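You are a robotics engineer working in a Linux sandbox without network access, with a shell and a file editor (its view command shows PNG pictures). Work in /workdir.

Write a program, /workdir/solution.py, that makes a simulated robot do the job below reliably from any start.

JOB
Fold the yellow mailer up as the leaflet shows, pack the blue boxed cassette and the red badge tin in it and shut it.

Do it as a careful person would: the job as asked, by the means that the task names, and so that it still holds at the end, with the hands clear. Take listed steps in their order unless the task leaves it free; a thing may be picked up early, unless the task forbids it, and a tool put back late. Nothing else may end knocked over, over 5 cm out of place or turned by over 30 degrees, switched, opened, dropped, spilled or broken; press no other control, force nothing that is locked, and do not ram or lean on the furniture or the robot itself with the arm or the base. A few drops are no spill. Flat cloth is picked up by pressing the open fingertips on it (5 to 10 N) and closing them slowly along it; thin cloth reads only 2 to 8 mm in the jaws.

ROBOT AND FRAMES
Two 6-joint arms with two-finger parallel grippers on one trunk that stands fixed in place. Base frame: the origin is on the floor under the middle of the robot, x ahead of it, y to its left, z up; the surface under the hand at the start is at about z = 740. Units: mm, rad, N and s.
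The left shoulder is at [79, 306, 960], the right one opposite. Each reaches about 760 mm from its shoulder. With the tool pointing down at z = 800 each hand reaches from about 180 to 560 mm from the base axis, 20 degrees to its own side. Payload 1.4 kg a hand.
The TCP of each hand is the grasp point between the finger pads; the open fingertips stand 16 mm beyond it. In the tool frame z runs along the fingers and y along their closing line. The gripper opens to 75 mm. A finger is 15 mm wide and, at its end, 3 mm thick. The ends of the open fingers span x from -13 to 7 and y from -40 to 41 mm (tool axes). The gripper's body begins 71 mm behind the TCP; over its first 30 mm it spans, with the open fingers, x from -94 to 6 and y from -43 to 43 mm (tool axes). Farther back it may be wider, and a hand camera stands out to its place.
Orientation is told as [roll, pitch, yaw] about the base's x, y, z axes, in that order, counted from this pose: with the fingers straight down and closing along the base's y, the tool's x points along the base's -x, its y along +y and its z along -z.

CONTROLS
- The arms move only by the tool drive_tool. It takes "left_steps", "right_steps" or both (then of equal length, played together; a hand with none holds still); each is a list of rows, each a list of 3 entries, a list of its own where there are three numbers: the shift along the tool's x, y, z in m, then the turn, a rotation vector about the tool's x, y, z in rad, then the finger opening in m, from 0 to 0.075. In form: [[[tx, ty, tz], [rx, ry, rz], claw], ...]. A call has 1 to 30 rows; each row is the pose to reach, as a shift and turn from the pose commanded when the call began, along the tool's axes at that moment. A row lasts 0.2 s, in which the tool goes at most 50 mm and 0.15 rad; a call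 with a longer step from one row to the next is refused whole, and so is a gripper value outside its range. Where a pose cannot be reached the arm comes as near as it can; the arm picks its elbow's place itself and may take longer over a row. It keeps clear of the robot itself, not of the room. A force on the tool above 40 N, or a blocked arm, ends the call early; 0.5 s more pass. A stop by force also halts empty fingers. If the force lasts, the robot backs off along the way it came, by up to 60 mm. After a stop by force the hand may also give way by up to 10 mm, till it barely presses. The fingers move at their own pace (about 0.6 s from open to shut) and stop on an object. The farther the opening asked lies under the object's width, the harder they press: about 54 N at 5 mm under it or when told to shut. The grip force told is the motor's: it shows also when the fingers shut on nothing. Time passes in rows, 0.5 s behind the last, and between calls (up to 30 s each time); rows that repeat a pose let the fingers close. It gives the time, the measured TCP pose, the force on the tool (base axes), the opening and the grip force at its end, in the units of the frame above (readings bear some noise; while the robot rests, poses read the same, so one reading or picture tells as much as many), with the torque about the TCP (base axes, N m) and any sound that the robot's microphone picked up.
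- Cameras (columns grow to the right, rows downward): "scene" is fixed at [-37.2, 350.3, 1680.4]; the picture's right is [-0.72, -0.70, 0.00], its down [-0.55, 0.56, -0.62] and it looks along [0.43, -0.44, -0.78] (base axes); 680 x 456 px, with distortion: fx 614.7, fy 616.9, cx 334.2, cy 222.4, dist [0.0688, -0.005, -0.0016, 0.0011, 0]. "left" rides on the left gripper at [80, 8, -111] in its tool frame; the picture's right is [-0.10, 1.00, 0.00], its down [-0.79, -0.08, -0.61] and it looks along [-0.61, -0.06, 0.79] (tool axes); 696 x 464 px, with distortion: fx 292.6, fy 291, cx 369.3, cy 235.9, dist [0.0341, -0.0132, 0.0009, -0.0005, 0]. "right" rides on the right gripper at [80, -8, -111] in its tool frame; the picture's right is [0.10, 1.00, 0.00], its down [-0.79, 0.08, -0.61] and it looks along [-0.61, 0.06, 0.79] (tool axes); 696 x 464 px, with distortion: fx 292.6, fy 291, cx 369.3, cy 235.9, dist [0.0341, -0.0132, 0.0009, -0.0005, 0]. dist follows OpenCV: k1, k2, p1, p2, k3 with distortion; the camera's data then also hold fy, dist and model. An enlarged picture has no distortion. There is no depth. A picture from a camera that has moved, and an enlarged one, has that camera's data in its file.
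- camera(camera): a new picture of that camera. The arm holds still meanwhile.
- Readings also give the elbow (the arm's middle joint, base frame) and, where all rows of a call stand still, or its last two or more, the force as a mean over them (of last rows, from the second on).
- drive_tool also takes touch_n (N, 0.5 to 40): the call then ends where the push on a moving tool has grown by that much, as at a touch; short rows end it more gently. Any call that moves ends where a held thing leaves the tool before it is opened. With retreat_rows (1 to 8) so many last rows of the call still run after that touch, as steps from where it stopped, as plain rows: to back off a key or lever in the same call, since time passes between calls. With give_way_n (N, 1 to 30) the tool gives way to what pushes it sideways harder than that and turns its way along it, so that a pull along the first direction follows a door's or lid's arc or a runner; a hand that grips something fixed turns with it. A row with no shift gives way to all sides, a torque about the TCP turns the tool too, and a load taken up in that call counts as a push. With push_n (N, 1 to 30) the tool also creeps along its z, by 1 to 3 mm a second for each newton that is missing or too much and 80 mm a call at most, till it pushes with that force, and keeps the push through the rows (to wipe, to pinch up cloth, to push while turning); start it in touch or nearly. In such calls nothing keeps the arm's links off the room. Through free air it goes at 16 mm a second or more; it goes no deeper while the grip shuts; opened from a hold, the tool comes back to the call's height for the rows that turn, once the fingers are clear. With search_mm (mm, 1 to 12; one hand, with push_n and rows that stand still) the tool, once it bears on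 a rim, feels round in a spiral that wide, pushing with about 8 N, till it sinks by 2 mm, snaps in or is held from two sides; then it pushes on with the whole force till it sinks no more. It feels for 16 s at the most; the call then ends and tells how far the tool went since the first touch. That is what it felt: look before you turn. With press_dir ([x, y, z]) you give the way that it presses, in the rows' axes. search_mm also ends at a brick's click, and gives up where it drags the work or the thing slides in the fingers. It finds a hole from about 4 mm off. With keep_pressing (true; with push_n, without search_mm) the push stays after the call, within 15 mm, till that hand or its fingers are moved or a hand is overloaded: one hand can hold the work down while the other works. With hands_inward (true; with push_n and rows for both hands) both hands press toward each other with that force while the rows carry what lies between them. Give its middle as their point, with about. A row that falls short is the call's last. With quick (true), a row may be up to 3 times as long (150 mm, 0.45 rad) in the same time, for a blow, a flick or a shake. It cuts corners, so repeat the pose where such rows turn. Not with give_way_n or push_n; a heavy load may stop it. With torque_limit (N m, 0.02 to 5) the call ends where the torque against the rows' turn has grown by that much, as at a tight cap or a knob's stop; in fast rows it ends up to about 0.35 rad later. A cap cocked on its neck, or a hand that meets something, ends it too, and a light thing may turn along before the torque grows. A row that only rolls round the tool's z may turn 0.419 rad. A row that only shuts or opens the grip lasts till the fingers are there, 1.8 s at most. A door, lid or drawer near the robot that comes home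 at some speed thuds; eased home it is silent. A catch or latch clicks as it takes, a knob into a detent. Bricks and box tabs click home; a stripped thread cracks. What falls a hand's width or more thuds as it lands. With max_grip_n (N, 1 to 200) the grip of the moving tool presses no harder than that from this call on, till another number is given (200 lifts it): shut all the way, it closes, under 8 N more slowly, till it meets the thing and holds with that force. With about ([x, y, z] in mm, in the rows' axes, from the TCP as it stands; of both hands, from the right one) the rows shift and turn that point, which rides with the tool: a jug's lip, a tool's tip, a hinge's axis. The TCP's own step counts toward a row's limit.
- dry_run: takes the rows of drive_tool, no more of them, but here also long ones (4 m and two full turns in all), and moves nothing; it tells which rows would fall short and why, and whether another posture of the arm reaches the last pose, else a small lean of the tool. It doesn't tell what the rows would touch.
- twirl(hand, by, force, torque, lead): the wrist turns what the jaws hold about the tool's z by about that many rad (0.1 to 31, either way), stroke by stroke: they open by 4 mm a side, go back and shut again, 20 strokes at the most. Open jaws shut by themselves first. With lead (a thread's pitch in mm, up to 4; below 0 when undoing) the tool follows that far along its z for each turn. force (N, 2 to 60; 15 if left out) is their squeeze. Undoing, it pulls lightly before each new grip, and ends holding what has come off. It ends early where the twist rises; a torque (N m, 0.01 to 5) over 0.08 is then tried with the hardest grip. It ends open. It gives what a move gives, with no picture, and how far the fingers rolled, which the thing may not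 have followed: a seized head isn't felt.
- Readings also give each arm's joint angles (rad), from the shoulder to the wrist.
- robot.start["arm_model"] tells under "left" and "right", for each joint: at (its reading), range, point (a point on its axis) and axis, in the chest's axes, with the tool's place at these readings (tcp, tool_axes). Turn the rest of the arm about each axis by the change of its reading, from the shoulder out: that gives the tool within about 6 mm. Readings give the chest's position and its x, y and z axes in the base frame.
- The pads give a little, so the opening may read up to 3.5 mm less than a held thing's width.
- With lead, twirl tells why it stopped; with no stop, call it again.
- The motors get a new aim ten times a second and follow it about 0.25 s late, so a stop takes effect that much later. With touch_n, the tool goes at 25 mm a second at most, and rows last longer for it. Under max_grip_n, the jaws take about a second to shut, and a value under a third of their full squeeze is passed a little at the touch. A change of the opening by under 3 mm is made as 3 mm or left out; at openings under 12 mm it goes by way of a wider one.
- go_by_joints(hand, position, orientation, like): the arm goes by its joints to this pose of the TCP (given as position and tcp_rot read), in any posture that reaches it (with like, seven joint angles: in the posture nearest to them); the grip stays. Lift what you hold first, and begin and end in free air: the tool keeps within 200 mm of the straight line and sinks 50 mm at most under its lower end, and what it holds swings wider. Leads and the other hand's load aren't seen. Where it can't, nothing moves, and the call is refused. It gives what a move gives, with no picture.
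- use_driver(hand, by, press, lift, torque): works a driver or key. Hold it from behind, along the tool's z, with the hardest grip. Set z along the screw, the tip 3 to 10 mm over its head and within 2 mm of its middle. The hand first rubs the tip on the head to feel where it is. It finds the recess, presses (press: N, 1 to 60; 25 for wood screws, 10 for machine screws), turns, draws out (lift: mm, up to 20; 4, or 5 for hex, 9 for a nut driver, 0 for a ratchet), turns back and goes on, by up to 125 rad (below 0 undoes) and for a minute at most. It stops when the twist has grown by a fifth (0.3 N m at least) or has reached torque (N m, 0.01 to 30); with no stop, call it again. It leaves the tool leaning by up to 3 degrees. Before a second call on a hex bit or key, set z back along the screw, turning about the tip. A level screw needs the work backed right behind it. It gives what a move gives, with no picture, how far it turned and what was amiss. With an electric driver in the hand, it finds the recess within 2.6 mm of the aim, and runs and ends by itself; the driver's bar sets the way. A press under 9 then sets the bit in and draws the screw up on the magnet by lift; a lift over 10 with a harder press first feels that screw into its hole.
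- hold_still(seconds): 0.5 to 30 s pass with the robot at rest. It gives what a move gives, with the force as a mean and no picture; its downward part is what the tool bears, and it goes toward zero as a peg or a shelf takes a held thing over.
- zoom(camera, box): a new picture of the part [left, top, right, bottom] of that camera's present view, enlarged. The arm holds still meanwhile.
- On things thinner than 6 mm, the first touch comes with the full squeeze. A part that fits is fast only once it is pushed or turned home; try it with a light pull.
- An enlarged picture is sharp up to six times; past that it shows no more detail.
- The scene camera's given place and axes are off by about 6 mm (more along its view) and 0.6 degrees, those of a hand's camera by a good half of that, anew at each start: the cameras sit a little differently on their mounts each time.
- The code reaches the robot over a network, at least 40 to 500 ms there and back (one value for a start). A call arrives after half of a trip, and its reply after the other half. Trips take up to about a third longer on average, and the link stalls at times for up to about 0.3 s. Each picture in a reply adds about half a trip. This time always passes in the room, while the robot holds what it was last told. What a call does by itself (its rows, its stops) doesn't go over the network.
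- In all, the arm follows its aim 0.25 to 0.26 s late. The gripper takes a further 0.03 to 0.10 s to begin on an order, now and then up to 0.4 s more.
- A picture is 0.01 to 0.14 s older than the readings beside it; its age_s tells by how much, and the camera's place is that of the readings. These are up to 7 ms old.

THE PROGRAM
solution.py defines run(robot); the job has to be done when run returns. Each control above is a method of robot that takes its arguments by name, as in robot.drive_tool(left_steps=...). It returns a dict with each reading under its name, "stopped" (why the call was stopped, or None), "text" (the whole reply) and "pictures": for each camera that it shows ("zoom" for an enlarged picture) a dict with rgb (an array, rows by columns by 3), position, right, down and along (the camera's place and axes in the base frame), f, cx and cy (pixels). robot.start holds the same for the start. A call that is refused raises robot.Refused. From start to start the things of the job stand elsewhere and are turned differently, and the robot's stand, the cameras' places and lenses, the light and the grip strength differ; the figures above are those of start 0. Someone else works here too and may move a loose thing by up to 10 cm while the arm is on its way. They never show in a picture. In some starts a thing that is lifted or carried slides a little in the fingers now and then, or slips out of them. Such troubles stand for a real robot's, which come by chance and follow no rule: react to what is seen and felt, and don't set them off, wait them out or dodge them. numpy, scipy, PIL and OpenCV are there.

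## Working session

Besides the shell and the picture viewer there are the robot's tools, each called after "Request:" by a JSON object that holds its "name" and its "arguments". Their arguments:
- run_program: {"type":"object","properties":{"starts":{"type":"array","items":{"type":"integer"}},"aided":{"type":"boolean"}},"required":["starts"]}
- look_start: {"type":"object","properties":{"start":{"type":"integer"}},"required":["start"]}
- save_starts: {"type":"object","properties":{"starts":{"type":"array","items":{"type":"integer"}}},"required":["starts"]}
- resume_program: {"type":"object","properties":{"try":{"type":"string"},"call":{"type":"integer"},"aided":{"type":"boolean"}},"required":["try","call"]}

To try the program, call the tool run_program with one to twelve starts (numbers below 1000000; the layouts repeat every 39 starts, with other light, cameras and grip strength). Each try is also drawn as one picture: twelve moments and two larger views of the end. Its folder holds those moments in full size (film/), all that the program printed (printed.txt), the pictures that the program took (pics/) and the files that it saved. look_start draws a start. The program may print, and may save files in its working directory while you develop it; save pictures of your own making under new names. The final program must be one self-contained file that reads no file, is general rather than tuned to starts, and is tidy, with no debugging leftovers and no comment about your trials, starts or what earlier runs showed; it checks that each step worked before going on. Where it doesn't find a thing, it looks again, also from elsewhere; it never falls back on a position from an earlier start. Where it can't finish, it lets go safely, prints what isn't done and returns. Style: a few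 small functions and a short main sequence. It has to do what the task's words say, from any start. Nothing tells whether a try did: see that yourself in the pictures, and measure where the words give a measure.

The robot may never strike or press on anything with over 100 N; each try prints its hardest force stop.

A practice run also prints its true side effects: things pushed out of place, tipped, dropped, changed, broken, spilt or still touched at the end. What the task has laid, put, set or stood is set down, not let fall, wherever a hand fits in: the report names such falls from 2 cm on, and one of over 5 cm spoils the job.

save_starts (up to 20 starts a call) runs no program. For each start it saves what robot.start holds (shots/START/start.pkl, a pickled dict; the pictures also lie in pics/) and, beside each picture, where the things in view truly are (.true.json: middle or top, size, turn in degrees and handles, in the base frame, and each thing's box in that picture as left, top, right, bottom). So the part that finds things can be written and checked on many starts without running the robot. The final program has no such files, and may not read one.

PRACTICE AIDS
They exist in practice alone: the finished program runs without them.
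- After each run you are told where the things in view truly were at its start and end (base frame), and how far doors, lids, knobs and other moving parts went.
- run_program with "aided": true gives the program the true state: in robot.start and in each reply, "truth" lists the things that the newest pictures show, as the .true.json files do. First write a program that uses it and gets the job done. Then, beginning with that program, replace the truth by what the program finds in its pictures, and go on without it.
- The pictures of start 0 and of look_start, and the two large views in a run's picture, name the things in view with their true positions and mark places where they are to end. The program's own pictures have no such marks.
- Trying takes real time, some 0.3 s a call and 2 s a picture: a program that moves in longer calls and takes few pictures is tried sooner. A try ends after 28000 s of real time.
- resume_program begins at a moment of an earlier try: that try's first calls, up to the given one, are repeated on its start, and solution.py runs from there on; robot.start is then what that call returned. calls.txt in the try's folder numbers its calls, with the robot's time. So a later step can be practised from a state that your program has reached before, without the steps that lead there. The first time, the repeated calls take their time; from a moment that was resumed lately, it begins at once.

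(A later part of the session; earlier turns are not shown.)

```bash
cd /workdir && cat dev/a_geom.py dev/b_vision.py
```

```text
import cv2
import numpy as np
from scipy.ndimage import map_coordinates
from scipy.spatial.transform import Rotation

X, Y, Z = np.eye(3)
TABLE = 740.0
HALF_CARD = 1.4


class Failed(Exception):
    """A step could not be done."""


# ---------------------------------------------------------------- frames (4 x 4; mm, degrees)

def unit(v):
    return np.asarray(v, float) / np.linalg.norm(v)


def frame(rot=None, pos=(0, 0, 0)):
    t = np.eye(4)
    t[:3, :3] = np.eye(3) if rot is None else rot
    t[:3, 3] = pos
    return t


def shift(x=0, y=0, z=0):
    return frame(pos=(x, y, z))


def turn(axis, angle, about=(0, 0, 0)):
    rot = cv2.Rodrigues(np.asarray(axis, float) * np.radians(angle))[0]
    return frame(rot, about - rot @ about)


def twist(v):
    """The small move given by a shift (mm) and a rotation vector (degrees)."""
    return frame(cv2.Rodrigues(np.radians(v[3:]))[0], v[:3])


def inv(t):
    return frame(t[:3, :3].T, -t[:3, :3].T @ t[:3, 3])


def carry(t, points):
    return np.asarray(points, float) @ t[:3, :3].T + t[:3, 3]


def rotvec(t):
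    return Rotation.from_matrix(t[:3, :3]).as_rotvec(degrees=True)


def apart(a, b):
    """Distance and angle between two frames."""
    return np.linalg.norm(a[:3, 3] - b[:3, 3]), np.linalg.norm(rotvec(inv(a) @ b))


def between(a, b, part):
    d = inv(a) @ b
    return a @ twist(np.r_[d[:3, 3], rotvec(d)] * part)


# ---------------------------------------------------------------- the mailer's die cut

def mirrored(half):
    return half + [(-x, y) for x, y in half[::-1] if x]


def die_cut():
    """Panel name -> parent, point on its crease, the crease's axis, outline in the flat blank.

    The blank's x runs along the box to its right, y toward the lid. Outlines run anticlockwise.
    """
    notch = [(11, -115.5), (10, -111), (7.7, -107.6), (4.4, -105.3), (0, -104.4)][::-1]
    panels = {
        'base': (None, (0, 0), X, mirrored([(83.2, -54), (83.2, 54)])),
        'front': ('base', (0, -54), -X, mirrored(notch + [(80, -115.5), (80, -54)])),
        'back': ('base', (0, 54), X, mirrored([(80, 54), (80, 114.8)])),
        'lid': ('back', (0, 114.8), X, mirrored([(72, 114.8), (72, 219.5)])),
        'tuck': ('lid', (0, 219.5), X, mirrored([(68, 219.5), (68, 250), (66.5, 260.2), (62, 268),
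                                                 (56.4, 272), (50, 274.5), (42, 275.2)]))}
    ear = [(80, 58), (126.3, 58), (130, 62), (130, 97.8), (105, 112), (80, 113.3)]
    wing = [(72, 117.5), (81, 119), (88.6, 122), (98, 128.2), (109.2, 139.6), (121.5, 156.8),
            (124.6, 162.3), (124.5, 195), (72, 213.4)]
    sides = {'front ear': ('front', 80, [(x, -y) for x, y in ear[::-1]]),
             'back ear': ('back', 80, ear),
             'wing': ('lid', 72, wing),
             'outer': ('base', 83.2, [(83.2, -55.6), (144.4, -55.6), (144.4, 55.6), (83.2, 55.6)]),
             'top': ('outer', 144.4, [(144.4, -52), (151, -52), (151, 52), (144.4, 52)]),
             'inner': ('top', 151, [(151, -51.8), (210.5, -48.6), (210.5, 48.6), (151, 51.8)])}
    for s in (1, -1):
        for name, (parent, x, outline) in sides.items():
            panels[name, s] = ((parent, s) if parent in sides else parent, (s * x, 0), -s * Y,
                               [(s * u, v) for u, v in outline[::s]])
    return {name: (parent, np.array([*point, 0.0]), axis, np.array(outline, float))
            for name, (parent, point, axis, outline) in panels.items()}


PANELS = die_cut()
NAMES = list(PANELS)
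SLOTS = [np.array([(x - 2.7, y - 11.6), (x - 2.7, y + 11.6), (x + 2.7, y + 11.6), (x + 2.7, y - 11.6)])
         for x in (-77, 77) for y in (-28.5, 28.5)]


def panel_map():
    """Which panel lies where in the flat blank: 2 cells a millimetre, -1 for none."""
    cells = np.full((1200, 1200), -1, np.int16)
    for k, (*_, outline) in enumerate(PANELS.values()):
        cv2.fillPoly(cells, [np.round(outline * 2 + 600).astype(np.int32)], k)
    return cells


PANEL_MAP = panel_map()


def panel_at(points):
    cell = np.clip(np.nan_to_num(points[..., :2]) * 2 + 600.5, 0, 1199).astype(int)
    return PANEL_MAP[cell[..., 1], cell[..., 0]]


def edge_samples():
    """Points along the panels' edges, their outward normals, their panels, and the panels beyond."""
    found = []
    outlines = [(k, p[3]) for k, p in enumerate(PANELS.values())] + [(0, slot) for slot in SLOTS]
    for k, outline in outlines:
        for a, b in zip(outline, np.roll(outline, -1, 0)):
            count = int(np.linalg.norm(b - a) / 5 + 0.3)
            normal = unit([b[1] - a[1], a[0] - b[0], 0])
            found += [(np.r_[a + (b - a) * (i + 0.5) / count, 0], normal, k) for i in range(count)]
    points, normals, owner = map(np.array, zip(*found))
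    beyond = panel_at(points + normals)
    return points, normals, owner, np.where(beyond == owner, -1, beyond)


EDGE_POINTS, EDGE_NORMALS, EDGE_OWNER, EDGE_BEYOND = edge_samples()


def folded(base, angles):
    """Each panel's frame, which takes points of the flat blank to where they are now."""
    frames = {'base': base}
    for name, angle in zip(NAMES[1:], angles):
        parent, point, axis, _ = PANELS[name]
        frames[name] = frames[parent] @ turn(axis, angle, point)
    return frames


# ---------------------------------------------------------------- arms

TOOL_DOWN = np.diag([-1.0, 1.0, -1.0])
JOINTS = [0, 1, 3, 4, 5, 6]
TIP = 15.5


def read_pose(reply, hand):
    rot = Rotation.from_euler('xyz', reply[hand + '_tcp_rot']).as_matrix() @ TOOL_DOWN
    return frame(rot, reply[hand + '_position'])


def hand_hulls(gap):
    """Convex pieces of a hand in its tool frame: two fingers, the body, the wrist, the camera."""
    def block(xs, ys, zs):
        return np.array([(x, y, z) for x in xs for y in ys for z in zs], float)
    finger = np.array([(7, 0, 16), (7, 3, 16), (-4, 0, 16), (-4, 3, 16), (7, 0, -71), (7, 25, -71),
                       (7, 25, -58), (-78, 0, -58), (-78, 25, -58), (-95, 0, -71), (-95, 25, -71)], float)
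    return [(finger + (0, gap / 2, 0)) * (1, s, 1) for s in (1, -1)] + [
        block((-95, 7), (-45, 45), (-101, -61)), block((-76, -12), (-32, 32), (-260, -101)),
        block((62, 102), (-24, 24), (-135, -95)), block((-12, 70), (-12, 12), (-135, -112))]


class Chain:
    """One arm's kinematics; angles in degrees."""

    def __init__(self, model, chest):
        self.zero = np.degrees(model['at'])[JOINTS]
        self.limits = np.degrees(model['range'])[JOINTS].T
        self.points = np.array(model['point'])[JOINTS] + chest
        self.axes = np.array([unit(model['axis'][j]) for j in JOINTS])
        rot = Rotation.from_matrix(np.transpose(model['tool_axes'])).as_matrix()
        self.tool = frame(rot, np.add(model['tcp'], chest))

    def links(self, q):
        frames = [np.eye(4)]
        for axis, angle, point in zip(self.axes, q - self.zero, self.points):
            frames.append(frames[-1] @ turn(axis, angle, point))
        return frames[1:]

    def pose(self, q):
        return self.links(q)[-1] @ self.tool

    def solve(self, goal, q):
        """Joint angles that reach a pose, sought from q on, and by how much they miss it."""
        for _ in range(40):
            links = self.links(q)
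            now = links[-1] @ self.tool
            error = np.r_[(goal[:3, 3] - now[:3, 3]) / 4, rotvec(goal @ inv(now))]
            if abs(error).max() < 0.005:
                break
            axes = np.array([t[:3, :3] @ a for t, a in zip(links, self.axes)])
            arms = now[:3, 3] - np.array([carry(t, p) for t, p in zip(links, self.points)])
            jac = np.hstack([np.radians(np.cross(axes, arms)) / 4, axes]).T
            step = np.linalg.solve(jac.T @ jac + 1e-3 * np.eye(6), jac.T @ error)
            q = np.clip(q + step * min(1, 25 / abs(step).max()), *self.limits)
        return q, abs(error).max()


# ---------------------------------------------------------------- pictures

class View:
    """A picture, its lens, and where the robot says that it was taken."""

    def __init__(self, camera, picture, joints, gaps):
        self.camera, self.joints, self.gaps = camera, joints, gaps
        self.told = frame(np.transpose([picture[k] for k in ('right', 'down', 'along')]), picture['position'])
        self.focal = np.array([picture['f'], picture.get('fy') or picture['f']])
        self.centre = np.array([picture['cx'], picture['cy']])
        self.dist = np.array(picture['dist'] if 'dist' in picture else np.zeros(5), float)
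        self.rgb = cv2.GaussianBlur(picture['rgb'].astype(np.float32), (0, 0), 0.7)
        self.size = np.array(self.rgb.shape[1::-1])
        _, green, blue = np.moveaxis(self.rgb, 2, 0)
        self.glow = green - blue
        self.yellow = self.glow / (green + blue + 15)

    def project(self, pose, points):
        """Pixels of points; those behind or far beside the camera land outside the picture."""
        p = carry(inv(pose), points)
        x, y = np.moveaxis(np.clip(p[..., :2] / np.maximum(p[..., 2:], 1e-3), -2, 2), -1, 0)
        k1, k2, p1, p2, k3 = self.dist
        r2 = np.minimum(x * x + y * y, 3)
        gain = 1 + r2 * (k1 + r2 * (k2 + r2 * k3))
        return self.centre + self.focal * np.stack([x * gain + 2 * p1 * x * y + p2 * (r2 + 2 * x * x),
                                                    y * gain + 2 * p2 * x * y + p1 * (r2 + 2 * y * y)], -1)

    def shows(self, pixels, margin=3):
        return ((pixels > margin) & (pixels < self.size - 1 - margin)).all(-1)


def sample(image, pixels):
    return map_coordinates(image, [pixels[..., 1], pixels[..., 0]], order=1, mode='nearest')


def hidden_by_card(frames, eye, points, owner):
    hidden = np.zeros(len(points), bool)
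    for k, t in enumerate(frames.values()):
        start, ends = carry(inv(t), eye), carry(inv(t), points)
        with np.errstate(divide='ignore', invalid='ignore'):
            part = start[2] / (start[2] - ends[:, 2])
            hit = start + part[:, None] * (ends - start)
            ahead = (part > 0) & ((1 - part) * np.linalg.norm(ends - start, axis=1) > 2)
        hidden |= ahead & (panel_at(hit) == k) & (owner != k)
    return hidden


def visible_edges(frames, eye):
    """Samples on the edges that bound the card as seen from eye: flat points, normals, panels."""
    side = np.array([np.sign(carry(inv(t), eye)[2]) for t in frames.values()])
    crease = EDGE_BEYOND >= 0
    keep = ~crease | (side[EDGE_OWNER] != side[EDGE_BEYOND])
    points = EDGE_POINTS + HALF_CARD * (side[EDGE_OWNER, None] * Z + 0.7 * crease[:, None] * EDGE_NORMALS)
    stack = np.array(list(frames.values()))[EDGE_OWNER]
    world = place(stack, points)
    facing = abs(np.sum(stack[:, :3, 2] * (world - eye), 1)) / np.linalg.norm(world - eye, axis=1)
    keep &= (facing > 0.12) & ~hidden_by_card(frames, eye, place(stack, points - 2 * EDGE_NORMALS), EDGE_OWNER)
    keep &= ~hidden_by_card(frames, eye, world, EDGE_OWNER)
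    return points[keep], EDGE_NORMALS[keep], EDGE_OWNER[keep]


def place(stack, points):
    return np.einsum('nij,nj->ni', stack[:, :3, :3], points) + stack[:, :3, 3]


def edge_strength(view, pixels, normals, steps):
    """How much the card seems to end at each of so many steps along the normals (0 to about 1)."""
    line = pixels[:, None] + normals[:, None] * np.arange(steps[0] - 2, steps[-1] + 2.1, 0.5)[:, None]
    yellow, glow = sample(view.yellow, line), sample(view.glow, line)
    drop = (glow[:, 3:-5] - glow[:, 5:-3]) / (glow[:, :-8].clip(0) + 10) + yellow[:, 3:-5] - yellow[:, 5:-3]
    return drop * np.clip((yellow[:, :-8] - 0.3) / 0.15, 0, 1)


def find_edges(view, pixels, normals, reach):
    """Offsets along the normals to the card's edges within reach, and which of them were found."""
    steps = np.arange(-np.ceil(reach.max()), np.ceil(reach.max()) + 0.1, 0.5)
    strength = edge_strength(view, pixels, normals, steps)
    best = np.argmax(np.minimum(strength, 0.35 + 0.2 * strength) * np.clip(1 - 0.5 * (steps / reach[:, None]) ** 2, 0, 1), 1)
    best = np.clip(best, 1, len(steps) - 2)
    a, b, c = (strength[np.arange(len(best)), best + i] for i in (-1, 0, 1))
    offsets = steps[best] + 0.5 * np.clip(0.5 * (a - c) / np.minimum(a - 2 * b + c, -1e-6), -1, 1)
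    return offsets, (b > 0.1) & (abs(offsets) < reach)


# ---------------------------------------------------------------- what is known of the scene

class World:
    """Mean and covariance of the mailer's pose and folds, the joints' errors and the cameras' errors."""

    BOX, FOLDS, SCENE = slice(0, 3), slice(3, 19), slice(43, 49)
    OFFSETS = {'left': slice(19, 25), 'right': slice(31, 37)}
    MOUNTS = {'left': slice(25, 31), 'right': slice(37, 43), 'scene': SCENE}
    JITTER = np.array([1.0, 1.0, 1.0, 0.3, 0.3, 0.3])

    def __init__(self, start):
        self.chains = {h: Chain(start['arm_model'][h], np.array(start['chest position'])) for h in self.OFFSETS}
        self.lens = {h: inv(read_pose(start, h)) @ View(h, start['pictures'][h], None, None).told for h in self.chains}
        arm = [0.8, 0.6, 0.6, 1.8, 1.8, 1.8, 3, 3, 3.5, 0.35, 0.35, 0.35]
        self.x = np.zeros(49)
        self.cov = np.diag(np.r_[15, 15, 4, [0.2] * 16, arm, arm, 5, 5, 8, 0.6, 0.6, 0.6] ** 2)

    def box(self, x=None):
        x = self.x if x is None else x
        return shift(x[0], x[1], TABLE + HALF_CARD) @ turn(Z, x[2])

    def panels(self, x=None):
        return folded(self.box(x), (self.x if x is None else x)[self.FOLDS])

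    def angle(self, name):
        return self.x[2 + NAMES.index(name)]

    def doubt(self, index, spread, value=None):
        """Something may have changed by about spread, or is now near value."""
        self.cov[index, index] += np.square(spread)
        if value is not None:
            self.x[index] = value

    def expect(self, name, angle, spread):
        self.doubt(2 + NAMES.index(name), spread, angle)

    def tool(self, hand, joints, x=None):
        """Where a tool truly is at these readings."""
        return self.chains[hand].pose(joints + (self.x if x is None else x)[self.OFFSETS[hand]])

    def camera(self, view, x=None):
        x = self.x if x is None else x
        mount = twist(x[self.MOUNTS[view.camera]])
        if view.camera == 'scene':
            return view.told @ mount
        return self.tool(view.camera, view.joints[view.camera], x) @ self.lens[view.camera] @ mount

    def hand_mask(self, view):
        """Where in the picture the hands and forearms are."""
        mask = np.zeros(view.size[::-1], np.uint8)
        pose = self.camera(view)
        for hand, chain in self.chains.items():
            tool = self.tool(hand, view.joints[hand])
            pieces = [carry(tool, p) for p in hand_hulls(view.gaps[hand])[:4 if hand == view.camera else 6]]
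            if hand != view.camera:
                joints = [carry(t, p) for t, p in zip(chain.links(view.joints[hand]), chain.points)]
                ball = 45 * np.r_[np.eye(3), -np.eye(3)]
                pieces += [np.r_[a + ball, b + ball] for a, b in zip(joints[1:4], joints[2:5])]
            for piece in pieces:
                piece = np.concatenate([piece + part * (piece[:, None] - piece) for part in (0.25, 0.5)]).reshape(-1, 3)
                piece = piece[carry(inv(pose), piece)[:, 2] > 15]
                if len(piece):
                    cv2.fillConvexPoly(mask, cv2.convexHull(view.project(pose, piece).astype(np.int32)), 1)
        return cv2.dilate(mask, np.ones((9, 9), np.uint8))

    def edges(self, view, mask, x, pose):
        """Visible edge samples: flat points, their panels, their pixels and their normals there."""
        frames = self.panels(x)
        points, normals, owner = visible_edges(frames, pose[:3, 3])
        stack = np.array(list(frames.values()))[owner]
        pixels, out, along = (view.project(pose, place(stack, points + d))
                              for d in (0, normals / 2, np.cross(Z, normals) / 2))
        across = (along - pixels) @ [[0, 1], [-1, 0]]
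        across *= (np.sign(np.sum(across * (out - pixels), 1)) / (np.linalg.norm(across, axis=1) + 1e-9))[:, None]
        keep = view.shows(pixels) & (sample(mask, pixels) == 0)
        return points[keep], owner[keep], pixels[keep], across[keep]

    def slopes(self, view, x, pose, points, owner):
        """How the pixels of these samples move with the state and with the picture's own jitter."""
        frames = self.panels(x)
        world = place(np.array(list(frames.values()))[owner], points)
        pixels = view.project(pose, world)
        jac = np.zeros((len(points), 2, len(x) + 6))
        for i in range(19):
            nudged = np.array(list(self.panels(x + 0.1 * (np.arange(len(x)) == i)).values()))
            jac[..., i] = (view.project(pose, place(nudged[owner], points)) - pixels) / 0.1
        for i in range(6):
            jac[..., len(x) + i] = (view.project(pose @ twist(0.1 * np.eye(6)[i]), world) - pixels) / 0.1
        before = inv(self.camera(view, x))
        for i in np.r_[self.MOUNTS[view.camera], self.OFFSETS.get(view.camera, slice(0))]:
            move = before @ self.camera(view, x + 0.1 * (np.arange(len(x)) == i))
            jac[..., i] = jac[..., len(x):] @ np.r_[move[:3, 3], rotvec(move)] / 0.1
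        return jac

    def fit(self, views):
        """Corrects the state by the card's edges in these pictures. Gives the share of edges found, by panel."""
        n = len(self.x)
        prior = np.r_[self.x, np.zeros(6 * len(views))]
        cov = np.diag(np.r_[np.zeros(n), np.tile(self.JITTER, len(views)) ** 2])
        cov[:n, :n] = self.cov
        state, stiffness, masks = prior.copy(), np.linalg.inv(cov), [self.hand_mask(v) for v in views]
        for narrowing in (1, 1, 0.7, 0.5, 0.3, 0.2, 0.1, 0.05, 0, 0):
            rows, offsets, reaches, noises, owners, hits = [], [], [], [], [], []
            for k, view in enumerate(views):
                own = slice(n + 6 * k, n + 6 * k + 6)
                pose = self.camera(view, state[:n]) @ twist(state[own])
                points, owner, pixels, across = self.edges(view, masks[k], state[:n], pose)
                if not len(points):
                    continue
                slope = np.einsum('ni,nij->nj', across, self.slopes(view, state[:n], pose, points, owner))
                jac = np.zeros((len(points), len(state)))
                jac[:, :n], jac[:, own] = slope[:, :n], slope[:, n:]
                scale = np.linalg.norm(slope[:, n:n + 2], axis=1)
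                reach = np.clip(3 * narrowing * np.sqrt(np.sum(jac @ cov * jac, 1)), 2 + scale, 50)
                offset, hit = find_edges(view, pixels, across, reach)
                for part, values in zip((rows, offsets, reaches, noises, owners, hits),
                                        (jac, offset, reach, 1 + scale, owner, hit)):
                    part.append(values)
            if not rows:
                return {}
            jac, offset, reach, noise, owner, hit = map(np.concatenate, (rows, offsets, reaches, noises, owners, hits))
            step = np.zeros(len(state))
            for tolerance in (1, 0.5, 0.3, 0.3, 0.3):
                weight = hit / (1 + ((offset - jac @ step) / (tolerance * reach)) ** 2) ** 2
                weight /= noise ** 2 + (0.5 * reach * (narrowing > 0)) ** 2
                information = stiffness + jac.T * weight @ jac
                step = np.linalg.solve(information, jac.T * weight @ offset - stiffness @ (state - prior))
            state += step
        self.x, self.cov = state[:n], np.linalg.inv(information)[:n, :n]
        good = hit & (abs(offset - jac @ step) < 0.7 * noise)
        return {NAMES[k]: (good[owner == k].sum(), (owner == k).sum()) for k in np.unique(owner)}

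    def fit_fingertips(self, view):
        """Corrects a hand camera's mount by where it sees the open fingertips. Tells whether it saw both."""
        tips = np.array([(6.5, s * (view.gaps[view.camera] / 2 + 1.5), 15.3) for s in (-1, 1)])
        mount = self.MOUNTS[view.camera]

        def pixels(x):
            return view.project(self.lens[view.camera] @ twist(x[mount]), tips).ravel()
        seen = [fingertip(view, guess) for guess in pixels(self.x).reshape(2, 2)]
        if any(p is None for p in seen):
            return False
        return self.correct(pixels, np.ravel(seen), 0.7)

    def touched(self, hand, joints, gap, height):
        """Corrects an arm's errors by the height at which its fingertips bear on something."""
        ends = np.concatenate([finger[:4] for finger in hand_hulls(gap)[:2]])
        self.correct(lambda x: carry(self.tool(hand, joints, x), ends)[:, 2].min(keepdims=True), height, 0.8)

    def correct(self, predict, seen, noise):
        """Takes in a measurement unless it is implausible."""
        now = predict(self.x)
        jac = np.transpose([(predict(self.x + 0.1 * e) - now) / 0.1 for e in np.eye(len(self.x))])
        error, spread = seen - now, jac @ self.cov @ jac.T + noise ** 2 * np.eye(len(now))
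        if error @ np.linalg.solve(spread, error) > 25:
            return False
        gain = self.cov @ jac.T @ np.linalg.inv(spread)
        self.x, self.cov = self.x + gain @ error, self.cov - gain @ jac @ self.cov
        return True


def fingertip(view, guess):
    """The apex of the dark finger that points up the picture near guess, or None."""
    u, v = np.round(guess).astype(int) - 30
    patch = cv2.resize(view.rgb[v:v + 70, u:u + 60, 0], None, fx=4, fy=4, interpolation=cv2.INTER_CUBIC)
    ground, finger = np.median(patch[:60]), np.percentile(patch[-30:], 8)
    _, labels = cv2.connectedComponents((patch < (ground + finger) / 2).astype(np.uint8))
    blob = labels == np.bincount(labels[-1][labels[-1] > 0], minlength=2).argmax()
    rows, columns = np.nonzero(blob)
    if finger > 0.6 * ground or not len(rows) or not 0 < rows.min() < 230 or not 40 < blob[rows.min() + 40].sum() < 88:
        return None
    return u + columns[rows < rows.min() + 10].mean() / 4 - 0.375, v + rows.min() / 4 - 0.5
```

```bash
cd /workdir && cat dev/c_rig.py dev/e_pack.py dev/dbg.py dev/x_common.py dev/x4.py
```

```text
# ---------------------------------------------------------------- moving and looking

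HANDS = ('left', 'right')
SIDE = {'left': 1, 'right': -1}
OTHER = {'left': 'right', 'right': 'left'}


def pose_at(spot, hand, point, lean=0, pitch=0, yaw=0, finger=0):
    """The tool pose with the fingertips at a point (ahead, to the hand's own side, up) from spot.

    The hand leans to its own side, pitches toward its camera and yaws inward. With finger, the point
    is not between the tips but so far toward the outer one.
    """
    s = SIDE[hand]
    return (spot @ shift(point[0], s * point[1], point[2]) @ turn(Z, -s * yaw) @ turn(X, -s * lean)
            @ turn(Y, -pitch) @ frame(TOOL_DOWN) @ shift(-1.5, -s * finger, -TIP))


class Rig:
    """The robot, driven in true poses."""

    def __init__(self, robot):
        self.robot, self.world = robot, World(robot.start)
        self.note(robot.start)
        self.command = dict(self.joints)
        self.opening = {h: 75.0 for h in HANDS}

    def note(self, reply):
        self.reply = reply
        self.gaps = {h: reply[h + '_finger_gap'] for h in HANDS}
        self.joints = {h: chain.solve(read_pose(reply, h), np.degrees(reply[h + '_joint angles'])[JOINTS])[0]
                       for h, chain in self.world.chains.items()}

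    def pose(self, hand):
        return self.world.tool(hand, self.joints[hand])

    def aim(self, hand):
        return self.world.tool(hand, self.command[hand])

    def readings_for(self, hand, pose, near):
        """The joint readings at which the tool truly has this pose."""
        offsets = self.world.x[self.world.OFFSETS[hand]]
        q, miss = self.world.chains[hand].solve(pose, near + offsets)
        if miss > 1:
            raise Failed(f'the {hand} hand cannot reach {np.round(pose[:3, 3])}')
        return q - offsets

    def play(self, tracks, **options):
        """Plays rows of (joint readings, opening) for one hand or both. Tells why it stopped, if it did."""
        for first in range(0, len(next(iter(tracks.values()))), 30):
            steps = {}
            for hand, track in tracks.items():
                chain, part = self.world.chains[hand], track[first:first + 30]
                moves = [inv(chain.pose(self.command[hand])) @ chain.pose(q) for q, _ in part]
                steps[hand + '_steps'] = [[(t[:3, 3] / 1000).tolist(), np.radians(rotvec(t)).tolist(), gap / 1000]
                                          for t, (_, gap) in zip(moves, part)]
                self.command[hand], self.opening[hand] = part[-1]
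            self.note(self.robot.drive_tool(**steps, **options))
            short = [h for h in tracks if f'{h} hand out of reach' in self.reply['text']]
            if self.reply['stopped'] or short:
                self.command.update({h: self.joints[h] for h in (tracks if self.reply['stopped'] else short)})
                return self.reply['stopped'] or 'out of reach'
        return None

    def move(self, speed=25, rest=0, left=None, right=None, **options):
        """Straight moves through waypoints, each a pose or (pose, opening); speed is in mm a row."""
        routes = {h: r if isinstance(r, list) else [r] for h, r in zip(HANDS, (left, right)) if r is not None}
        now = {h: (self.aim(h), self.opening[h]) for h in routes}
        tracks = {h: [] for h in routes}
        for k in range(max(map(len, routes.values()))):
            goals = {h: r[min(k, len(r) - 1)] for h, r in routes.items()}
            goals = {h: g if isinstance(g, tuple) else (g, now[h][1]) for h, g in goals.items()}
            spans = np.array([apart(now[h][0], goals[h][0]) for h in routes])
            count = int(np.ceil(max(spans[:, 0].max() / speed, spans[:, 1].max() / min(7, 0.6 * speed), 0.01)))
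            for h, track in tracks.items():
                (a, gap_a), (b, gap_b) = now[h], goals[h]
                for part in np.arange(1, count + 1) / count:
                    q = self.readings_for(h, between(a, b, part), track[-1][0] if track else self.command[h])
                    track.append((q, gap_a + (gap_b - gap_a) * part))
            now = goals
        return self.play({h: t + t[-1:] * rest for h, t in tracks.items()}, **options)

    def swing(self, left=None, right=None):
        """Goes through free air, joint by joint, to a pose or (pose, opening)."""
        goals = {h: g if isinstance(g, tuple) else (g, self.opening[h])
                 for h, g in zip(HANDS, (left, right)) if g is not None}
        ends = {h: self.readings_for(h, g[0], self.world.chains[h].zero) for h, g in goals.items()}
        count = 2
        for h, end in ends.items():
            poses = [self.world.chains[h].pose(q) for q in np.linspace(self.command[h], end, 11)]
            count = max(count, int(np.ceil(10 * (np.array([apart(*p) for p in zip(poses, poses[1:])]) / (42, 7.5)).max())))
        self.play({h: [(q, goals[h][1]) for q in np.linspace(self.command[h], end, count + 1)[1:]]
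                   for h, end in ends.items()})
        for h in ends:
            distance, angle = apart(self.pose(h), self.aim(h))
            if distance > 12 or angle > 5:
                self.command[h] = self.joints[h]

    def settle(self, hand, pose, within=2, gain=0.5):
        """Creeps on till the tool is at the pose. In free air it overshoots; against a load the gain may be 1."""
        for _ in range(3):
            error = pose[:3, 3] - self.pose(hand)[:3, 3]
            if np.linalg.norm(error) < within:
                break
            self.move(rest=1, **{hand: shift(*np.clip(gain * error, -12, 12)) @ self.aim(hand)})

    def press(self, hand, force, route=None, rest=7, **options):
        """Presses straight down, on the spot or along a route."""
        self.move(rest=rest, push_n=force, press_dir=(-self.aim(hand)[2, :3]).tolist(),
                  **{hand: self.aim(hand) if route is None else route}, **options)

    def rebase(self, hand):
        """Pressing shifts the commanded pose by an unknown amount; this sets it anew, in free air."""
        pose = self.world.chains[hand].pose(self.joints[hand])
        self.command[hand] = self.joints[hand]
        angles = Rotation.from_matrix(pose[:3, :3] @ TOOL_DOWN).as_euler('xyz')
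        self.note(self.robot.go_by_joints(hand=hand, position=pose[:3, 3].tolist(), orientation=angles.tolist()))

    def spot(self):
        """The mailer's frame, turned by quarter turns so that its x points away from the robot."""
        return self.world.box() @ turn(Z, -90 * np.round(self.world.x[2] / 90))

    def view(self, camera):
        """A new picture; the scene camera's is enlarged about the mailer."""
        if camera == 'scene':
            whole = View(camera, self.robot.start['pictures'][camera], self.joints, self.gaps)
            corners = [carry(t, np.c_[PANELS[n][3], 0 * PANELS[n][3][:, 0]]) for n, t in self.world.panels().items()]
            pixels = whole.project(self.world.camera(whole), np.concatenate(corners))
            box = np.r_[np.maximum(pixels.min(0) - 25, 0), np.minimum(pixels.max(0) + 25, whole.size)]
            picture = self.robot.zoom(camera=camera, box=box.astype(int).tolist())['pictures']['zoom']
        else:
            picture = self.robot.camera(camera=camera)['pictures'][camera]
        return View(camera, picture, self.joints, self.gaps)

    def look(self, *cameras):
        return self.world.fit([self.view(c) for c in cameras])


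# ---------------------------------------------------------------- tin and cassette

def park_tin(rig, tin, beyond):
    """Moves the tin to the right where it takes up room that the folding needs."""
    if tin[1] < beyond + 10:
        return
    start, end = (pose_at(shift(x, y, TABLE), 'right', (0, 0, 4)) for x, y in (tin[:2], (tin[0], beyond)))
    come_down(rig, 'right', shift(z=25) @ start, 75, 40)
    lag = rig.aim('right') @ inv(shift(z=33) @ start)
    rig.move(speed=12, rest=1, right=lag @ start)
    rig.move(rest=7, max_grip_n=20, right=(lag @ start, 40))
    rig.move(speed=15, rest=1, right=[shift(z=10) @ lag @ start, shift(z=10) @ lag @ end, lag @ end])
    rig.move(rest=3, right=(lag @ end, 75))
    rig.move(right=shift(z=80) @ end)


def overlay(world, view, scale=1):
    im = np.clip(view.rgb, 0, 255)
    im = (255 * (im / 255) ** 0.8).astype(np.uint8)
    if scale != 1: im = cv2.resize(im, None, fx=scale, fy=scale, interpolation=cv2.INTER_CUBIC)
    mask = world.hand_mask(view)
    _, _, pixels, across = world.edges(view, mask, world.x, world.camera(view))
    if len(pixels):
        off, hit = find_edges(view, pixels, across, np.full(len(pixels), 3.0))
        for p, o, h in zip(pixels, off, hit):
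            cv2.circle(im, tuple(np.round((p + .5) * scale - .5).astype(int)), 1, (0, 0, 255) if h and abs(o) < 1.8 else (255, 0, 0), -1)
    cs, _ = cv2.findContours(mask, cv2.RETR_LIST, cv2.CHAIN_APPROX_SIMPLE)
    cv2.drawContours(im, [(c * scale).astype(np.int32) for c in cs], -1, (0, 160, 0), 1)
    return im[..., ::-1]


import pickle, copy
np.set_printoptions(suppress=True, precision=1, linewidth=220)
TRUTH = {}


def short(n):
    return n if isinstance(n, str) else n[0] + ('R' if n[1] > 0 else 'L')


class Spy:
    """Wraps the robot in development: numbers calls, keeps the truth."""
    def __init__(self, robot):
        self._r = robot; self.start = robot.start; self.n = 0; self.Refused = robot.Refused; self.keep(robot.start)
    def keep(self, r):
        if r.get('pictures') or self.n == 0:
            self.fresh = {t['name'].replace('yellow mailer ', ''): t for t in r.get('truth', [])}
            TRUTH.update(self.fresh)
    def __getattr__(self, name):
        def call(**kw):
            if RIG: record(RIG[0], self.n)
            self.n += 1
            r = getattr(self._r, name)(**kw)
            self.keep(r)
            odd = [l for l in r['text'].split('\n') if not l.startswith(('t:', 'left_', 'right_', 'chest', 'left joints', 'right joints', 'taken', 'stop')) and 'f, cx and cy' not in l]
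            if odd or r['stopped']: print(f'   [{self.n}] {name}:', r['stopped'], '|', ' / '.join(odd)[:300])
            return r
        return call


def state(rig, tag=''):
    W = rig.world; s = f'[{rig.robot.n}] {tag}'
    for h in HANDS:
        B = inv(W.box())
        s += f' | {h[0]} tip {carry(B @ rig.pose(h), (1.5, 0, TIP))} aim {carry(B @ rig.aim(h), (1.5, 0, TIP))} dr {apart(rig.pose(h), rig.aim(h))[1]:.1f} F {B[:3,:3] @ rig.reply[h + "_ft_force"]} g {rig.gaps[h]}'
    print(s)


def truth(rig, tag=''):
    f = rig.robot.fresh
    print(f'[{rig.robot.n}] {tag} TRUTH', {k: t['now'] for k, t in f.items() if 'now' in t and abs(t['now']) > 0.5}, [(t['centre'], t['yaw'], t['tilt']) for k, t in f.items() if k == 'yellow mailer'])


def snap(rig, tag, cams=('scene',)):
    vs = [rig.view(c) for c in cams]
    truth(rig, tag)
    return vs


def save_state(rig, name):
    pickle.dump(({k: v for k, v in rig.world.__dict__.items() if k != 'chains'}, rig.command, rig.opening, rig.robot.n), open(name, 'wb'))


import builtins
_LOG = open('log.txt', 'a') if __name__ != '__main__' else None
def print(*a, **k):
    builtins.print(*a, **k, file=_LOG, flush=True)

_view_init, _fit = View.__init__, World.fit
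def _vi(self, camera, picture, joints, gaps):
    _view_init(self, camera, picture, joints, gaps); self.args = (camera, picture, joints, gaps)
View.__init__ = _vi
FITS = [0]
def _f(self, views, *a, **k):
    before = copy.deepcopy(self)
    out = _fit(self, views, *a, **k)
    if _LOG:
        FITS[0] += 1
        pickle.dump((before.__dict__ | {'chains': None}, [v.args for v in views], self.x, dict(TRUTH)), open(f'fit{FITS[0]:03d}.pkl', 'wb'))
        ims = [cv2.copyMakeBorder(i := overlay(self, v), 0, max(0, 464 - i.shape[0]), 0, 0, 0)[:464] for v in views]
        cv2.imwrite(f'fit{FITS[0]:03d}.jpg', np.hstack(ims))
    return out
World.fit = _f


_play = Rig.play
MOVES = []
def _p(self, tracks, **o):
    out = _play(self, tracks, **o)
    if _LOG:
        with open('moves.pkl', 'ab') as f:
            pickle.dump(dict(n=self.robot.n, out=out, opts=o, command=dict(self.command), joints=dict(self.joints), raw={k: v for k, v in self.reply.items() if k not in ('pictures', 'truth')}, moved=list(tracks)), f)
    return out
Rig.play = _p


RIG = []
def record(rig, n):
    with open('states.pkl', 'ab') as f:
        pickle.dump((n, {k: v for k, v in rig.world.__dict__.items() if k != 'chains'}, {k: v for k, v in rig.__dict__.items() if k not in ('robot', 'world', 'reply')}), f)


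def begin(robot):
    spy = Spy(robot)
    pickle.dump(robot.start, open('start.pkl', 'wb'))
    rig = Rig(spy); RIG.append(rig)
    return rig


def restore(robot, run, call):
    import shutil
    start = pickle.load(open(f'/workdir/runs/{run}/start.pkl', 'rb'))
    pickle.dump(start, open('start.pkl', 'wb'))
    spy = Spy(robot); now = spy.start; spy.start = start; spy.n = call
    rig = Rig(spy)
    with open(f'/workdir/runs/{run}/states.pkl', 'rb') as f:
        while True:
            n, w, r = pickle.load(f)
            if n == call: break
    rig.world.__dict__.update(w); rig.__dict__.update(r); rig.reply = now
    RIG.append(rig)
    return rig


TNAME = {'front': 'front wall', 'back': 'back wall', 'lid': 'lid', 'tuck': 'tuck flap'}
for _s, _w in ((1, 'right'), (-1, 'left')):
    TNAME.update({('front ear', _s): _w + ' front ear', ('back ear', _s): _w + ' back ear', ('wing', _s): _w + ' lid wing',
                  ('outer', _s): _w + ' outer wall', ('top', _s): _w + ' wall top', ('inner', _s): _w + ' inner wall'})
OVERRIDE = [True]
_look = Rig.look
def _l(self, *cams, **kw):
    seen = {}
    views = []
    for c in cams:
        views.append(self.view(c)); seen.update(self.robot.fresh)
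    W = self.world
    out = W.fit(views, **kw)
    s = f'[{self.robot.n}] fit{FITS[0]} {"".join(c[0] for c in cams)} found {np.sum(list(out.values()), 0) if out else 0} box {W.x[:3]}'
    m = seen.get('yellow mailer')
    if m:
        e = W.x[:3] - (*m['centre'][:2], m['yaw']); e[2] = (e[2] + 180) % 360 - 180
        s += f' err {e} tilt {m["tilt"]}'
        if OVERRIDE[0] and (abs(e) > (14, 14, 5)).any():
            W.x[:3] -= e; s += ' OVERRIDE'
    for n in NAMES[1:]:
        t = seen.get(TNAME[n])
        if t and (abs(t['now']) > 1.5 or abs(W.angle(n)) > 1.5):
            s += f' {short(n)} {W.angle(n):.0f}/{t["now"]:.0f}'
            if OVERRIDE[0] and abs(W.angle(n) - t['now']) > 4:
                W.expect(n, t['now'], 1); s += '!'
    print(s)
    return out
Rig.look = _l


def watch(rig, tag, hand, cam=None):
    B = inv(rig.spot()); g = rig.gaps[hand] / 2
    rig.robot.camera(camera=cam or hand)
    f = rig.robot.fresh
    print(f'[{rig.robot.n}]', tag, hand[0], 'tips', carry(B @ rig.pose(hand), [(1.5, -g, TIP), (1.5, g, TIP)]).ravel().round(), 'aim-pose', (carry(B @ rig.aim(hand), (0, 0, TIP)) - carry(B @ rig.pose(hand), (0, 0, TIP))).round(),
          'F', np.round(rig.reply[hand + '_ft_force']), 'gap', rig.gaps[hand], ' '.join(f'{short(n)}={f[TNAME[n]]["now"]:.0f}' for n in NAMES[1:] if TNAME[n] in f and abs(f[TNAME[n]]['now']) > 1.5),
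          [(t['centre'], t['yaw'], t['tilt']) for k, t in f.items() if k == 'yellow mailer'])


def calibrate_aided(rig):
    W = rig.world
    m = TRUTH['yellow mailer']; W.x[:3] = *m['centre'][:2], m['yaw']
    c = np.r_[W.x[:2], TABLE]
    for lean, yaw, out, up in ((0, 10, 130, 130), (25, 70, 140, 90), (-5, 0, 130, 60)):
        goals = {h: shift(*c + (-20, s * out, up)) @ turn(X, -s * lean) @ turn(Z, -s * yaw) @ frame(TOOL_DOWN) for h, s in SIDE.items()}
        rig.swing(**goals)
        vs = [rig.view(h) for h in HANDS]
        print([W.fit_fingertips(v) for v in vs], np.sum(list(W.fit(vs).values()), 0), W.x[:3])
    print(W.x[19:31], W.x[31:43])


def press(rig, hand, pose, depth=8):
    rig.move(**{hand: shift(z=12) @ pose})
    rig.settle(hand, shift(z=12) @ pose)
    rig.move(speed=6, rest=1, **{hand: shift(z=-12 - depth) @ rig.aim(hand)})


def lean_dir(x=0, y=0):
    return unit((np.tan(np.radians(x)), np.tan(np.radians(y)), -1))


def st(rig, hand, tag):
    B = inv(rig.world.box()); g = rig.gaps[hand] / 2
    print(f'[{rig.robot.n}]', tag, 'tips', carry(B @ rig.pose(hand), [(1.5, -g, TIP), (1.5, g, TIP)]).ravel(), 'aim-pose', carry(B @ rig.aim(hand), (0, 0, TIP)) - carry(B @ rig.pose(hand), (0, 0, TIP)),
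          'rot', rotvec(B @ rig.aim(hand) @ inv(B @ rig.pose(hand))), 'F', B[:3, :3] @ rig.reply[hand + '_ft_force'], 'gap', rig.gaps[hand], rig.reply[hand + '_grasp_force'])


def run(robot):
    rig = begin(robot); W = rig.world
    try:
        calibrate_aided(rig)
        tin, stand = TRUTH['red badge tin']['centre'], TRUTH['blue boxed cassette']['centre']
        ahead = max(375, min(W.x[0], tin[0]) - 25)
        middle, last = min(-110, stand[1] - 375), min(-55, stand[1] - 405)
        stand_back(rig, *HANDS)
        rig.swing(right=pose_at(shift(*tin), 'right', (0, 0, 100))); rig.robot.camera(camera='right')
        park_tin(rig, TRUTH['red badge tin']['centre'], min(middle - 300, last - 280))
        prepare(rig, ahead, stand[1])
        raise_walls(rig)
        turn_box(rig, lying(ahead, last, -90))
    except Failed as e:
        print('FAILED', e)
    rig.robot.hold_still(seconds=0.5)
```

```bash
cd /workdir && cat dev/d_fold.py
```

```text
# ---------------------------------------------------------------- basic handling

REACH_OF_TIP = 4.5
BLANK_MIDDLE = (0, 55, 0)


def polar(radius, angle):
    return radius * np.array([np.cos(np.radians(angle)), np.sin(np.radians(angle))])


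def behind(radius, angle):
    """Where a fingertip is, seen along a crease, that holds a panel at this angle."""
    return polar(radius, angle) + polar(REACH_OF_TIP, angle - 90)


def stand_back(rig, *hands, out=180, height=160):
    """Takes hands to where they are out of the way and see the mailer."""
    spot = shift(*rig.world.box()[:3, 3])
    rig.swing(**{h: (pose_at(spot, h, (-40, out, height), lean=30, pitch=height / 4 - 35), 75) for h in hands})


def survey(rig, *cameras, moved=(5, 5, 2), **_):
    rig.world.doubt(np.arange(3), moved)
    return rig.look(*cameras)


def raised(hand, pose, height):
    """A pose above another. The higher it is, the more it leans toward the shoulder: the wrist needs that."""
    tip = carry(pose, (0, 0, TIP))
    axis = unit(np.cross(Z, (60, 300 * SIDE[hand], 0) - tip))
    return shift(z=height) @ turn(axis, 0.14 * height, tip) @ pose


def come_down(rig, hand, pose, opening, height=90):
    """Brings a hand from above to just over a pose."""
    rig.swing(**{hand: (raised(hand, pose, height), opening)})
    rig.move(speed=30, **{hand: shift(z=8) @ pose})
    rig.settle(hand, shift(z=8) @ pose)


def bear_down(rig, hand, force, **options):
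    """Presses the fingertips on flat card, which also tells their true height."""
    rig.press(hand, force, **options)
    rig.world.touched(hand, rig.joints[hand], rig.gaps[hand], TABLE + 2 * HALF_CARD - force / 20)


def hold_down(rig, hand, pose, opening, force=22, height=90):
    come_down(rig, hand, pose, opening, height)
    bear_down(rig, hand, force, keep_pressing=True)


def let_up(rig, *hands, height=100):
    rig.move(speed=35, rest=1, **{h: raised(h, rig.aim(h), height) for h in hands})
    for hand in hands:
        rig.rebase(hand)


def follow(rig, move):
    """Takes note of a move of the mailer and looks where it has got to."""
    box = move @ rig.world.box()
    rig.world.doubt(np.arange(3), (12, 12, 6), (*box[:2, 3], rotvec(box)[2]))
    stand_back(rig, *HANDS)
    survey(rig, *HANDS)


def slide_blank(rig, goal):
    """Slides and turns the flat blank, each hand's fingertips pressing on one of its small outlying panels."""
    spots = [(s * x, y, 0) for s in (1, -1) for x, y in ((102, -82), (128, 0), (102, 82), (98, 165))]
    for _ in range(7):
        now = rig.world.box()
        start, end = carry(now, BLANK_MIDDLE), carry(goal, BLANK_MIDDLE)
        by = np.clip(rotvec(goal @ inv(now))[2], -55, 55)
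        if np.linalg.norm(end - start) < 20 and abs(by) < 6:
            return
        moves = [np.eye(4)] + [turn(Z, angle, end) @ shift(*end - start) for angle in np.linspace(0, by, 5)]
        tracks = np.stack([carry(move @ now, spots) for move in moves], 1)
        stray = np.maximum(abs(tracks[..., 0] - end[0]).max(1) - 90, 0)
        routes = {h: [pose_at(shift(*point), h, (0, 0, 0), lean=22, pitch=12)
                      for point in tracks[np.argmax(s * tracks[..., 1].mean(1) - 3 * stray)]] for h, s in SIDE.items()}
        rig.swing(**{h: (raised(h, route[0], 80), 0) for h, route in routes.items()})
        rig.move(**{h: shift(z=6) @ route[0] for h, route in routes.items()})
        for hand in HANDS:
            bear_down(rig, hand, 9)
        rig.move(speed=20, rest=1, **{h: [shift(z=6) @ pose for pose in route[1:]] for h, route in routes.items()})
        let_up(rig, *HANDS)
        follow(rig, moves[-1])
    raise Failed('the blank does not follow the fingers')


def turn_box(rig, goal):
    """Takes the mailer by its upright front wall to a new place."""
    now, tilt = rig.world.box(), 90 - rig.world.angle('front')
    out, height = polar(42, 90 - tilt)
    grip = pose_at(now @ turn(Z, 180), 'right', (-35, -54 - out, height), lean=-tilt)
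    stand_back(rig, 'left', out=350)
    come_down(rig, 'right', grip, 40, 200)
    rig.move(rest=6, max_grip_n=30, right=(grip, 0))
    by, middle = rotvec(goal @ inv(now))[2], now[:3, 3]
    moves = [shift(*(goal[:3, 3] - middle) * part + 2 * Z) @ turn(Z, by * part, middle) for part in np.linspace(0, 1, 7)]
    rig.move(speed=15, rest=1, right=[m @ grip for m in moves] + [goal @ inv(now) @ grip])
    rig.move(rest=3, right=(rig.aim('right'), 40))
    rig.move(right=raised('right', rig.aim('right'), 100))
    rig.world.doubt(2 + NAMES.index('front'), 2)
    follow(rig, goal @ inv(now))


def pinch_up(rig, name, ahead, roll=50):
    """Gives a flat flap a first bend: one fingertip presses inside its crease, the other lifts its edge."""
    hand, world = 'right', rig.world
    _, crease, axis, outline = PANELS[name]
    outward = np.cross(Z, axis)
    width = (outline @ outward[:2]).max() - crease @ outward

    def pinch(angle, opening):
        spot = rig.spot()
        inside = carry(inv(spot) @ world.box(), crease - 8 * outward)[1] * SIDE[hand]
        return pose_at(spot, hand, (ahead, inside, HALF_CARD), lean=-np.sign(inside) * angle,
                       finger=-np.sign(inside) * opening / 2)
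    rig.swing(**{hand: (raised(hand, pinch(-2.4, 75), 60), 75)})
    survey(rig, hand, moved=(2, 2, 0.5))
    come_down(rig, hand, pinch(-2.4, 75), 75, 25)
    lag = rig.aim(hand) @ inv(pinch(-2.4, 75))
    rig.press(hand, 20, rest=8)
    rig.move(rest=8, max_grip_n=14, **{hand: (lag @ pinch(-2.4, width + 8), width - 5)})
    rig.press(hand, 20, [lag @ pinch(a, width + 8) for a in (-1.8, -1.2, -0.6, 0, 0.5, 1, 2, 3, 5, 8)], rest=0)
    for angles in np.array_split(np.linspace(12, roll, 9), 2):
        rig.press(hand, 20, [lag @ pinch(a, width + 6) for a in angles], rest=0)
    watch(rig, 'pinched', hand)
    rig.move(rest=3, **{hand: (shift(z=10) @ lag @ pinch(roll, 75), 75)})
    rig.move(**{hand: [shift(z=45) @ lag @ pinch(roll / 2, 75), raised(hand, lag @ pinch(0, 75), 80)]})
    rig.rebase(hand)
    world.expect(name, 18, 10)
    if isinstance(name, tuple):
        world.expect(('top', name[1]), 4, 5)
    survey(rig, hand)


# ---------------------------------------------------------------- front and back walls

def bend_wall(rig, name, hand, angle):
    """Pushes the front or the back wall over to an angle while the other hand holds the base down."""
    world, holder = rig.world, OTHER[hand]
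    spot, now = rig.spot(), world.angle(name)
    beside, lean, height = (10, 38, 90) if name == 'back' else (20, 0, 240)
    stand_back(rig, holder, height=max(height, 160))
    hold_down(rig, holder, pose_at(spot, holder, (-30, beside, 0), lean=lean), 0, 25, height)

    def tip(place, lean=48):
        return pose_at(spot, hand, (-30, 54 + place[0], place[1]), lean=lean)
    if now > 45:
        route = [behind(50, now - 25)]
    elif name == 'back':
        route = [(235, 10), (205, 10), polar(203, 30), polar(188, 60), polar(150, 72), polar(100, 76), polar(52, 76)]
    else:
        route = [(72, 11), (50, 11), behind(48, 40)]
    rig.swing(**{hand: (raised(hand, tip(np.add(route[0], (20, 0))), 60), 0)})
    rig.move(**{hand: tip(route[0])})
    rig.settle(hand, tip(route[0]))
    route += [behind(50, a) for a in np.linspace(80, angle, 6)]
    rig.move(speed=14, rest=1, **{hand: [tip(p) for p in route[1:]]})
    rig.settle(hand, tip(route[-1]), gain=1)
    watch(rig, 'bent', hand)
    rig.move(speed=14, **{hand: [tip(behind(50, a)) for a in np.linspace(angle, 65, 6)[1:]] + [tip((70, 70))]})
    world.expect(name, 0.63 * angle - 15, 8)
    if name == 'back':
        world.expect('lid', -5, 12)
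        world.doubt(2 + NAMES.index('tuck'), 8)
    let_up(rig, holder, height=height)
    stand_back(rig, *HANDS, height=max(height, 160))
    survey(rig, *HANDS)


def set_crease(rig, name, bend, angle, wanted):
    """Bends a crease further and further till it stays within the wanted angles by itself."""
    for _ in range(4):
        bend(angle)
        rest = rig.world.angle(name)
        if rest > wanted[0]:
            return
        if rest > 45:
            angle = min(angle + (np.mean(wanted) - rest) / 0.7, 175)
    raise Failed(f'the {name} does not stay up')


# ---------------------------------------------------------------- ears and side walls

EAR = [3, 22, 50, 70, 135]
MAILER_SIDE = {'left': -1, 'right': 1}


def hold_base(rig, hand, beside=25):
    hold_down(rig, hand, pose_at(rig.spot(), hand, (0, beside, 0), pitch=25, yaw=90), 50)


def release_base(rig, hand):
    let_up(rig, hand, height=110)
    rig.move(speed=40, **{hand: shift(y=130 * SIDE[hand]) @ rig.aim(hand)})
    stand_back(rig, hand)


def bend_ear(rig, hand, wall, angle):
    """Turns an ear in to an angle with the closed fingers."""
    spot, end = rig.spot(), 1 if wall == 'back' else -1
    name = (wall + ' ear', MAILER_SIDE[hand])

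    def tip(radius, turned, height=20):
        out, inward = behind(radius, turned)
        swung = np.interp(turned, EAR[3:], (0, 1)) * (end > 0)
        return pose_at(spot, hand, (end * (56 - inward), 80 + out, height), lean=47 - EAR[0] * swung,
                       pitch=EAR[1] * (end > 0) * (1 - swung), yaw=-EAR[2] * swung)
    first = rig.world.angle(name) - 35
    rig.swing(**{hand: (shift(y=SIDE[hand] * 70) @ tip(45, first, 70), 0)})
    rig.move(**{hand: tip(45, first)})
    rig.move(speed=12, rest=1, **{hand: [tip(38, a) for a in np.linspace(first + 20, angle, 9)]})
    rig.settle(hand, tip(38, angle), gain=1)
    watch(rig, 'bent', hand)
    rig.move(speed=14, **{hand: [tip(38, a) for a in np.linspace(angle, 50, 6)[1:]] + [shift(y=SIDE[hand] * 60) @ tip(45, 50, 80)]})
    rig.world.expect(name, 0.63 * angle - 15, 12)
    rig.world.doubt(2 + NAMES.index(wall), 3)
    stand_back(rig, hand)
    survey(rig, hand, moved=(3, 3, 2))


def roll_side(rig, hand):
    """Lifts a side strip and rolls it over the ears: the inner finger folds, the outer one backs the wall."""
    spot, side = rig.spot(), MAILER_SIDE[hand]

    def fingers(outer, inner, radius, lean, backing):
        top = np.array([83.2, 0]) + polar(61.2, outer) + polar(6.6, outer + inner / 2)
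        tip = top + polar(radius, outer + inner) + polar(np.interp(inner + outer, (150, 210), (4.5, 2)), outer + inner - 90)
        normal = polar(1, outer - 90)
        opening = backing * np.clip((2 - (tip - (83.2, 0)) @ normal) / (polar(1, -lean) @ normal), 0, 75)
        pitch = np.interp(outer, (25, 55), (8, 25))
        return pose_at(spot, hand, (-5, *tip), lean=lean, pitch=pitch, finger=-opening / 2), opening

    def scoop(out, height):
        return pose_at(spot, hand, (-5, out, height), lean=45, pitch=8)
    rig.swing(**{hand: (raised(hand, scoop(222, 9), 80), 0)})
    rig.move(**{hand: scoop(222, 9)})
    rig.settle(hand, scoop(222, 9))
    rig.move(speed=10, **{hand: [scoop(197, 9), fingers(12, 30, 46, 45, 0), fingers(25, 45, 45, 45, 0),
                                 fingers(45, 70, 43, 45, 0)]})
    watch(rig, 'lifted', hand)
    rig.move(speed=8, rest=1, **{hand: [fingers(50, 90, 43, 48, 1), fingers(60, 100, 43, 42, 1),
                                        fingers(75, 100, 43, 30, 1), fingers(90, 100, 43, 20, 1)]})
    watch(rig, 'up', hand)
    rig.move(speed=6, rest=1, max_grip_n=20, **{hand: [fingers(90, a, 43, lean, 1) for a, lean in ((120, 18), (140, 14), (160, 7), (172, 1))]})
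    watch(rig, 'over', hand)
    pose = fingers(90, 180, 43, 0, 1)[0]
    rig.move(rest=8, **{hand: (pose, 0)})
    watch(rig, 'squeezed', hand)
    rig.move(rest=3, **{hand: (pose, 30)})
    rig.move(**{hand: shift(-30, 0, 80) @ pose})
    for name in ('outer', 'top', 'inner', 'front ear', 'back ear'):
        rig.world.expect((name, side), 90, 3)
    for name in ('front', 'back'):
        rig.world.expect(name, 89, 2)
    stand_back(rig, hand)
    survey(rig, hand, moved=(3, 3, 2))


def lying(x, y, yaw):
    return shift(x, y, TABLE + HALF_CARD) @ turn(Z, yaw)


def prepare(rig, ahead, limit):
    middle = min(-110, limit - 375)
    slide_blank(rig, lying(ahead - 55, middle, -90))
    stand_back(rig, 'left', out=400)
    for side in (1, -1):
        pinch_up(rig, ('inner', side), 0)
    slide_blank(rig, lying(ahead, middle + 55, 180))
    stand_back(rig, 'left', out=300)
    pinch_up(rig, 'front', -35)
    pinch_up(rig, 'tuck', -10)


def raise_walls(rig):
    for name, hand in (('back', 'right'), ('front', 'left')):
        set_crease(rig, name, lambda angle: bend_wall(rig, name, hand, angle), 156, (81, 89))


def fold_ears(rig):
    for hand in ('right', 'left'):
        hold_base(rig, OTHER[hand])
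        for wall in ('front', 'back'):
            set_crease(rig, (wall + ' ear', MAILER_SIDE[hand]), lambda angle: bend_ear(rig, hand, wall, angle), 155, (60, 90))
        release_base(rig, OTHER[hand])


def roll_sides(rig):
    for hand in ('right', 'left'):
        hold_base(rig, OTHER[hand])
        roll_side(rig, hand)
        release_base(rig, OTHER[hand])
```

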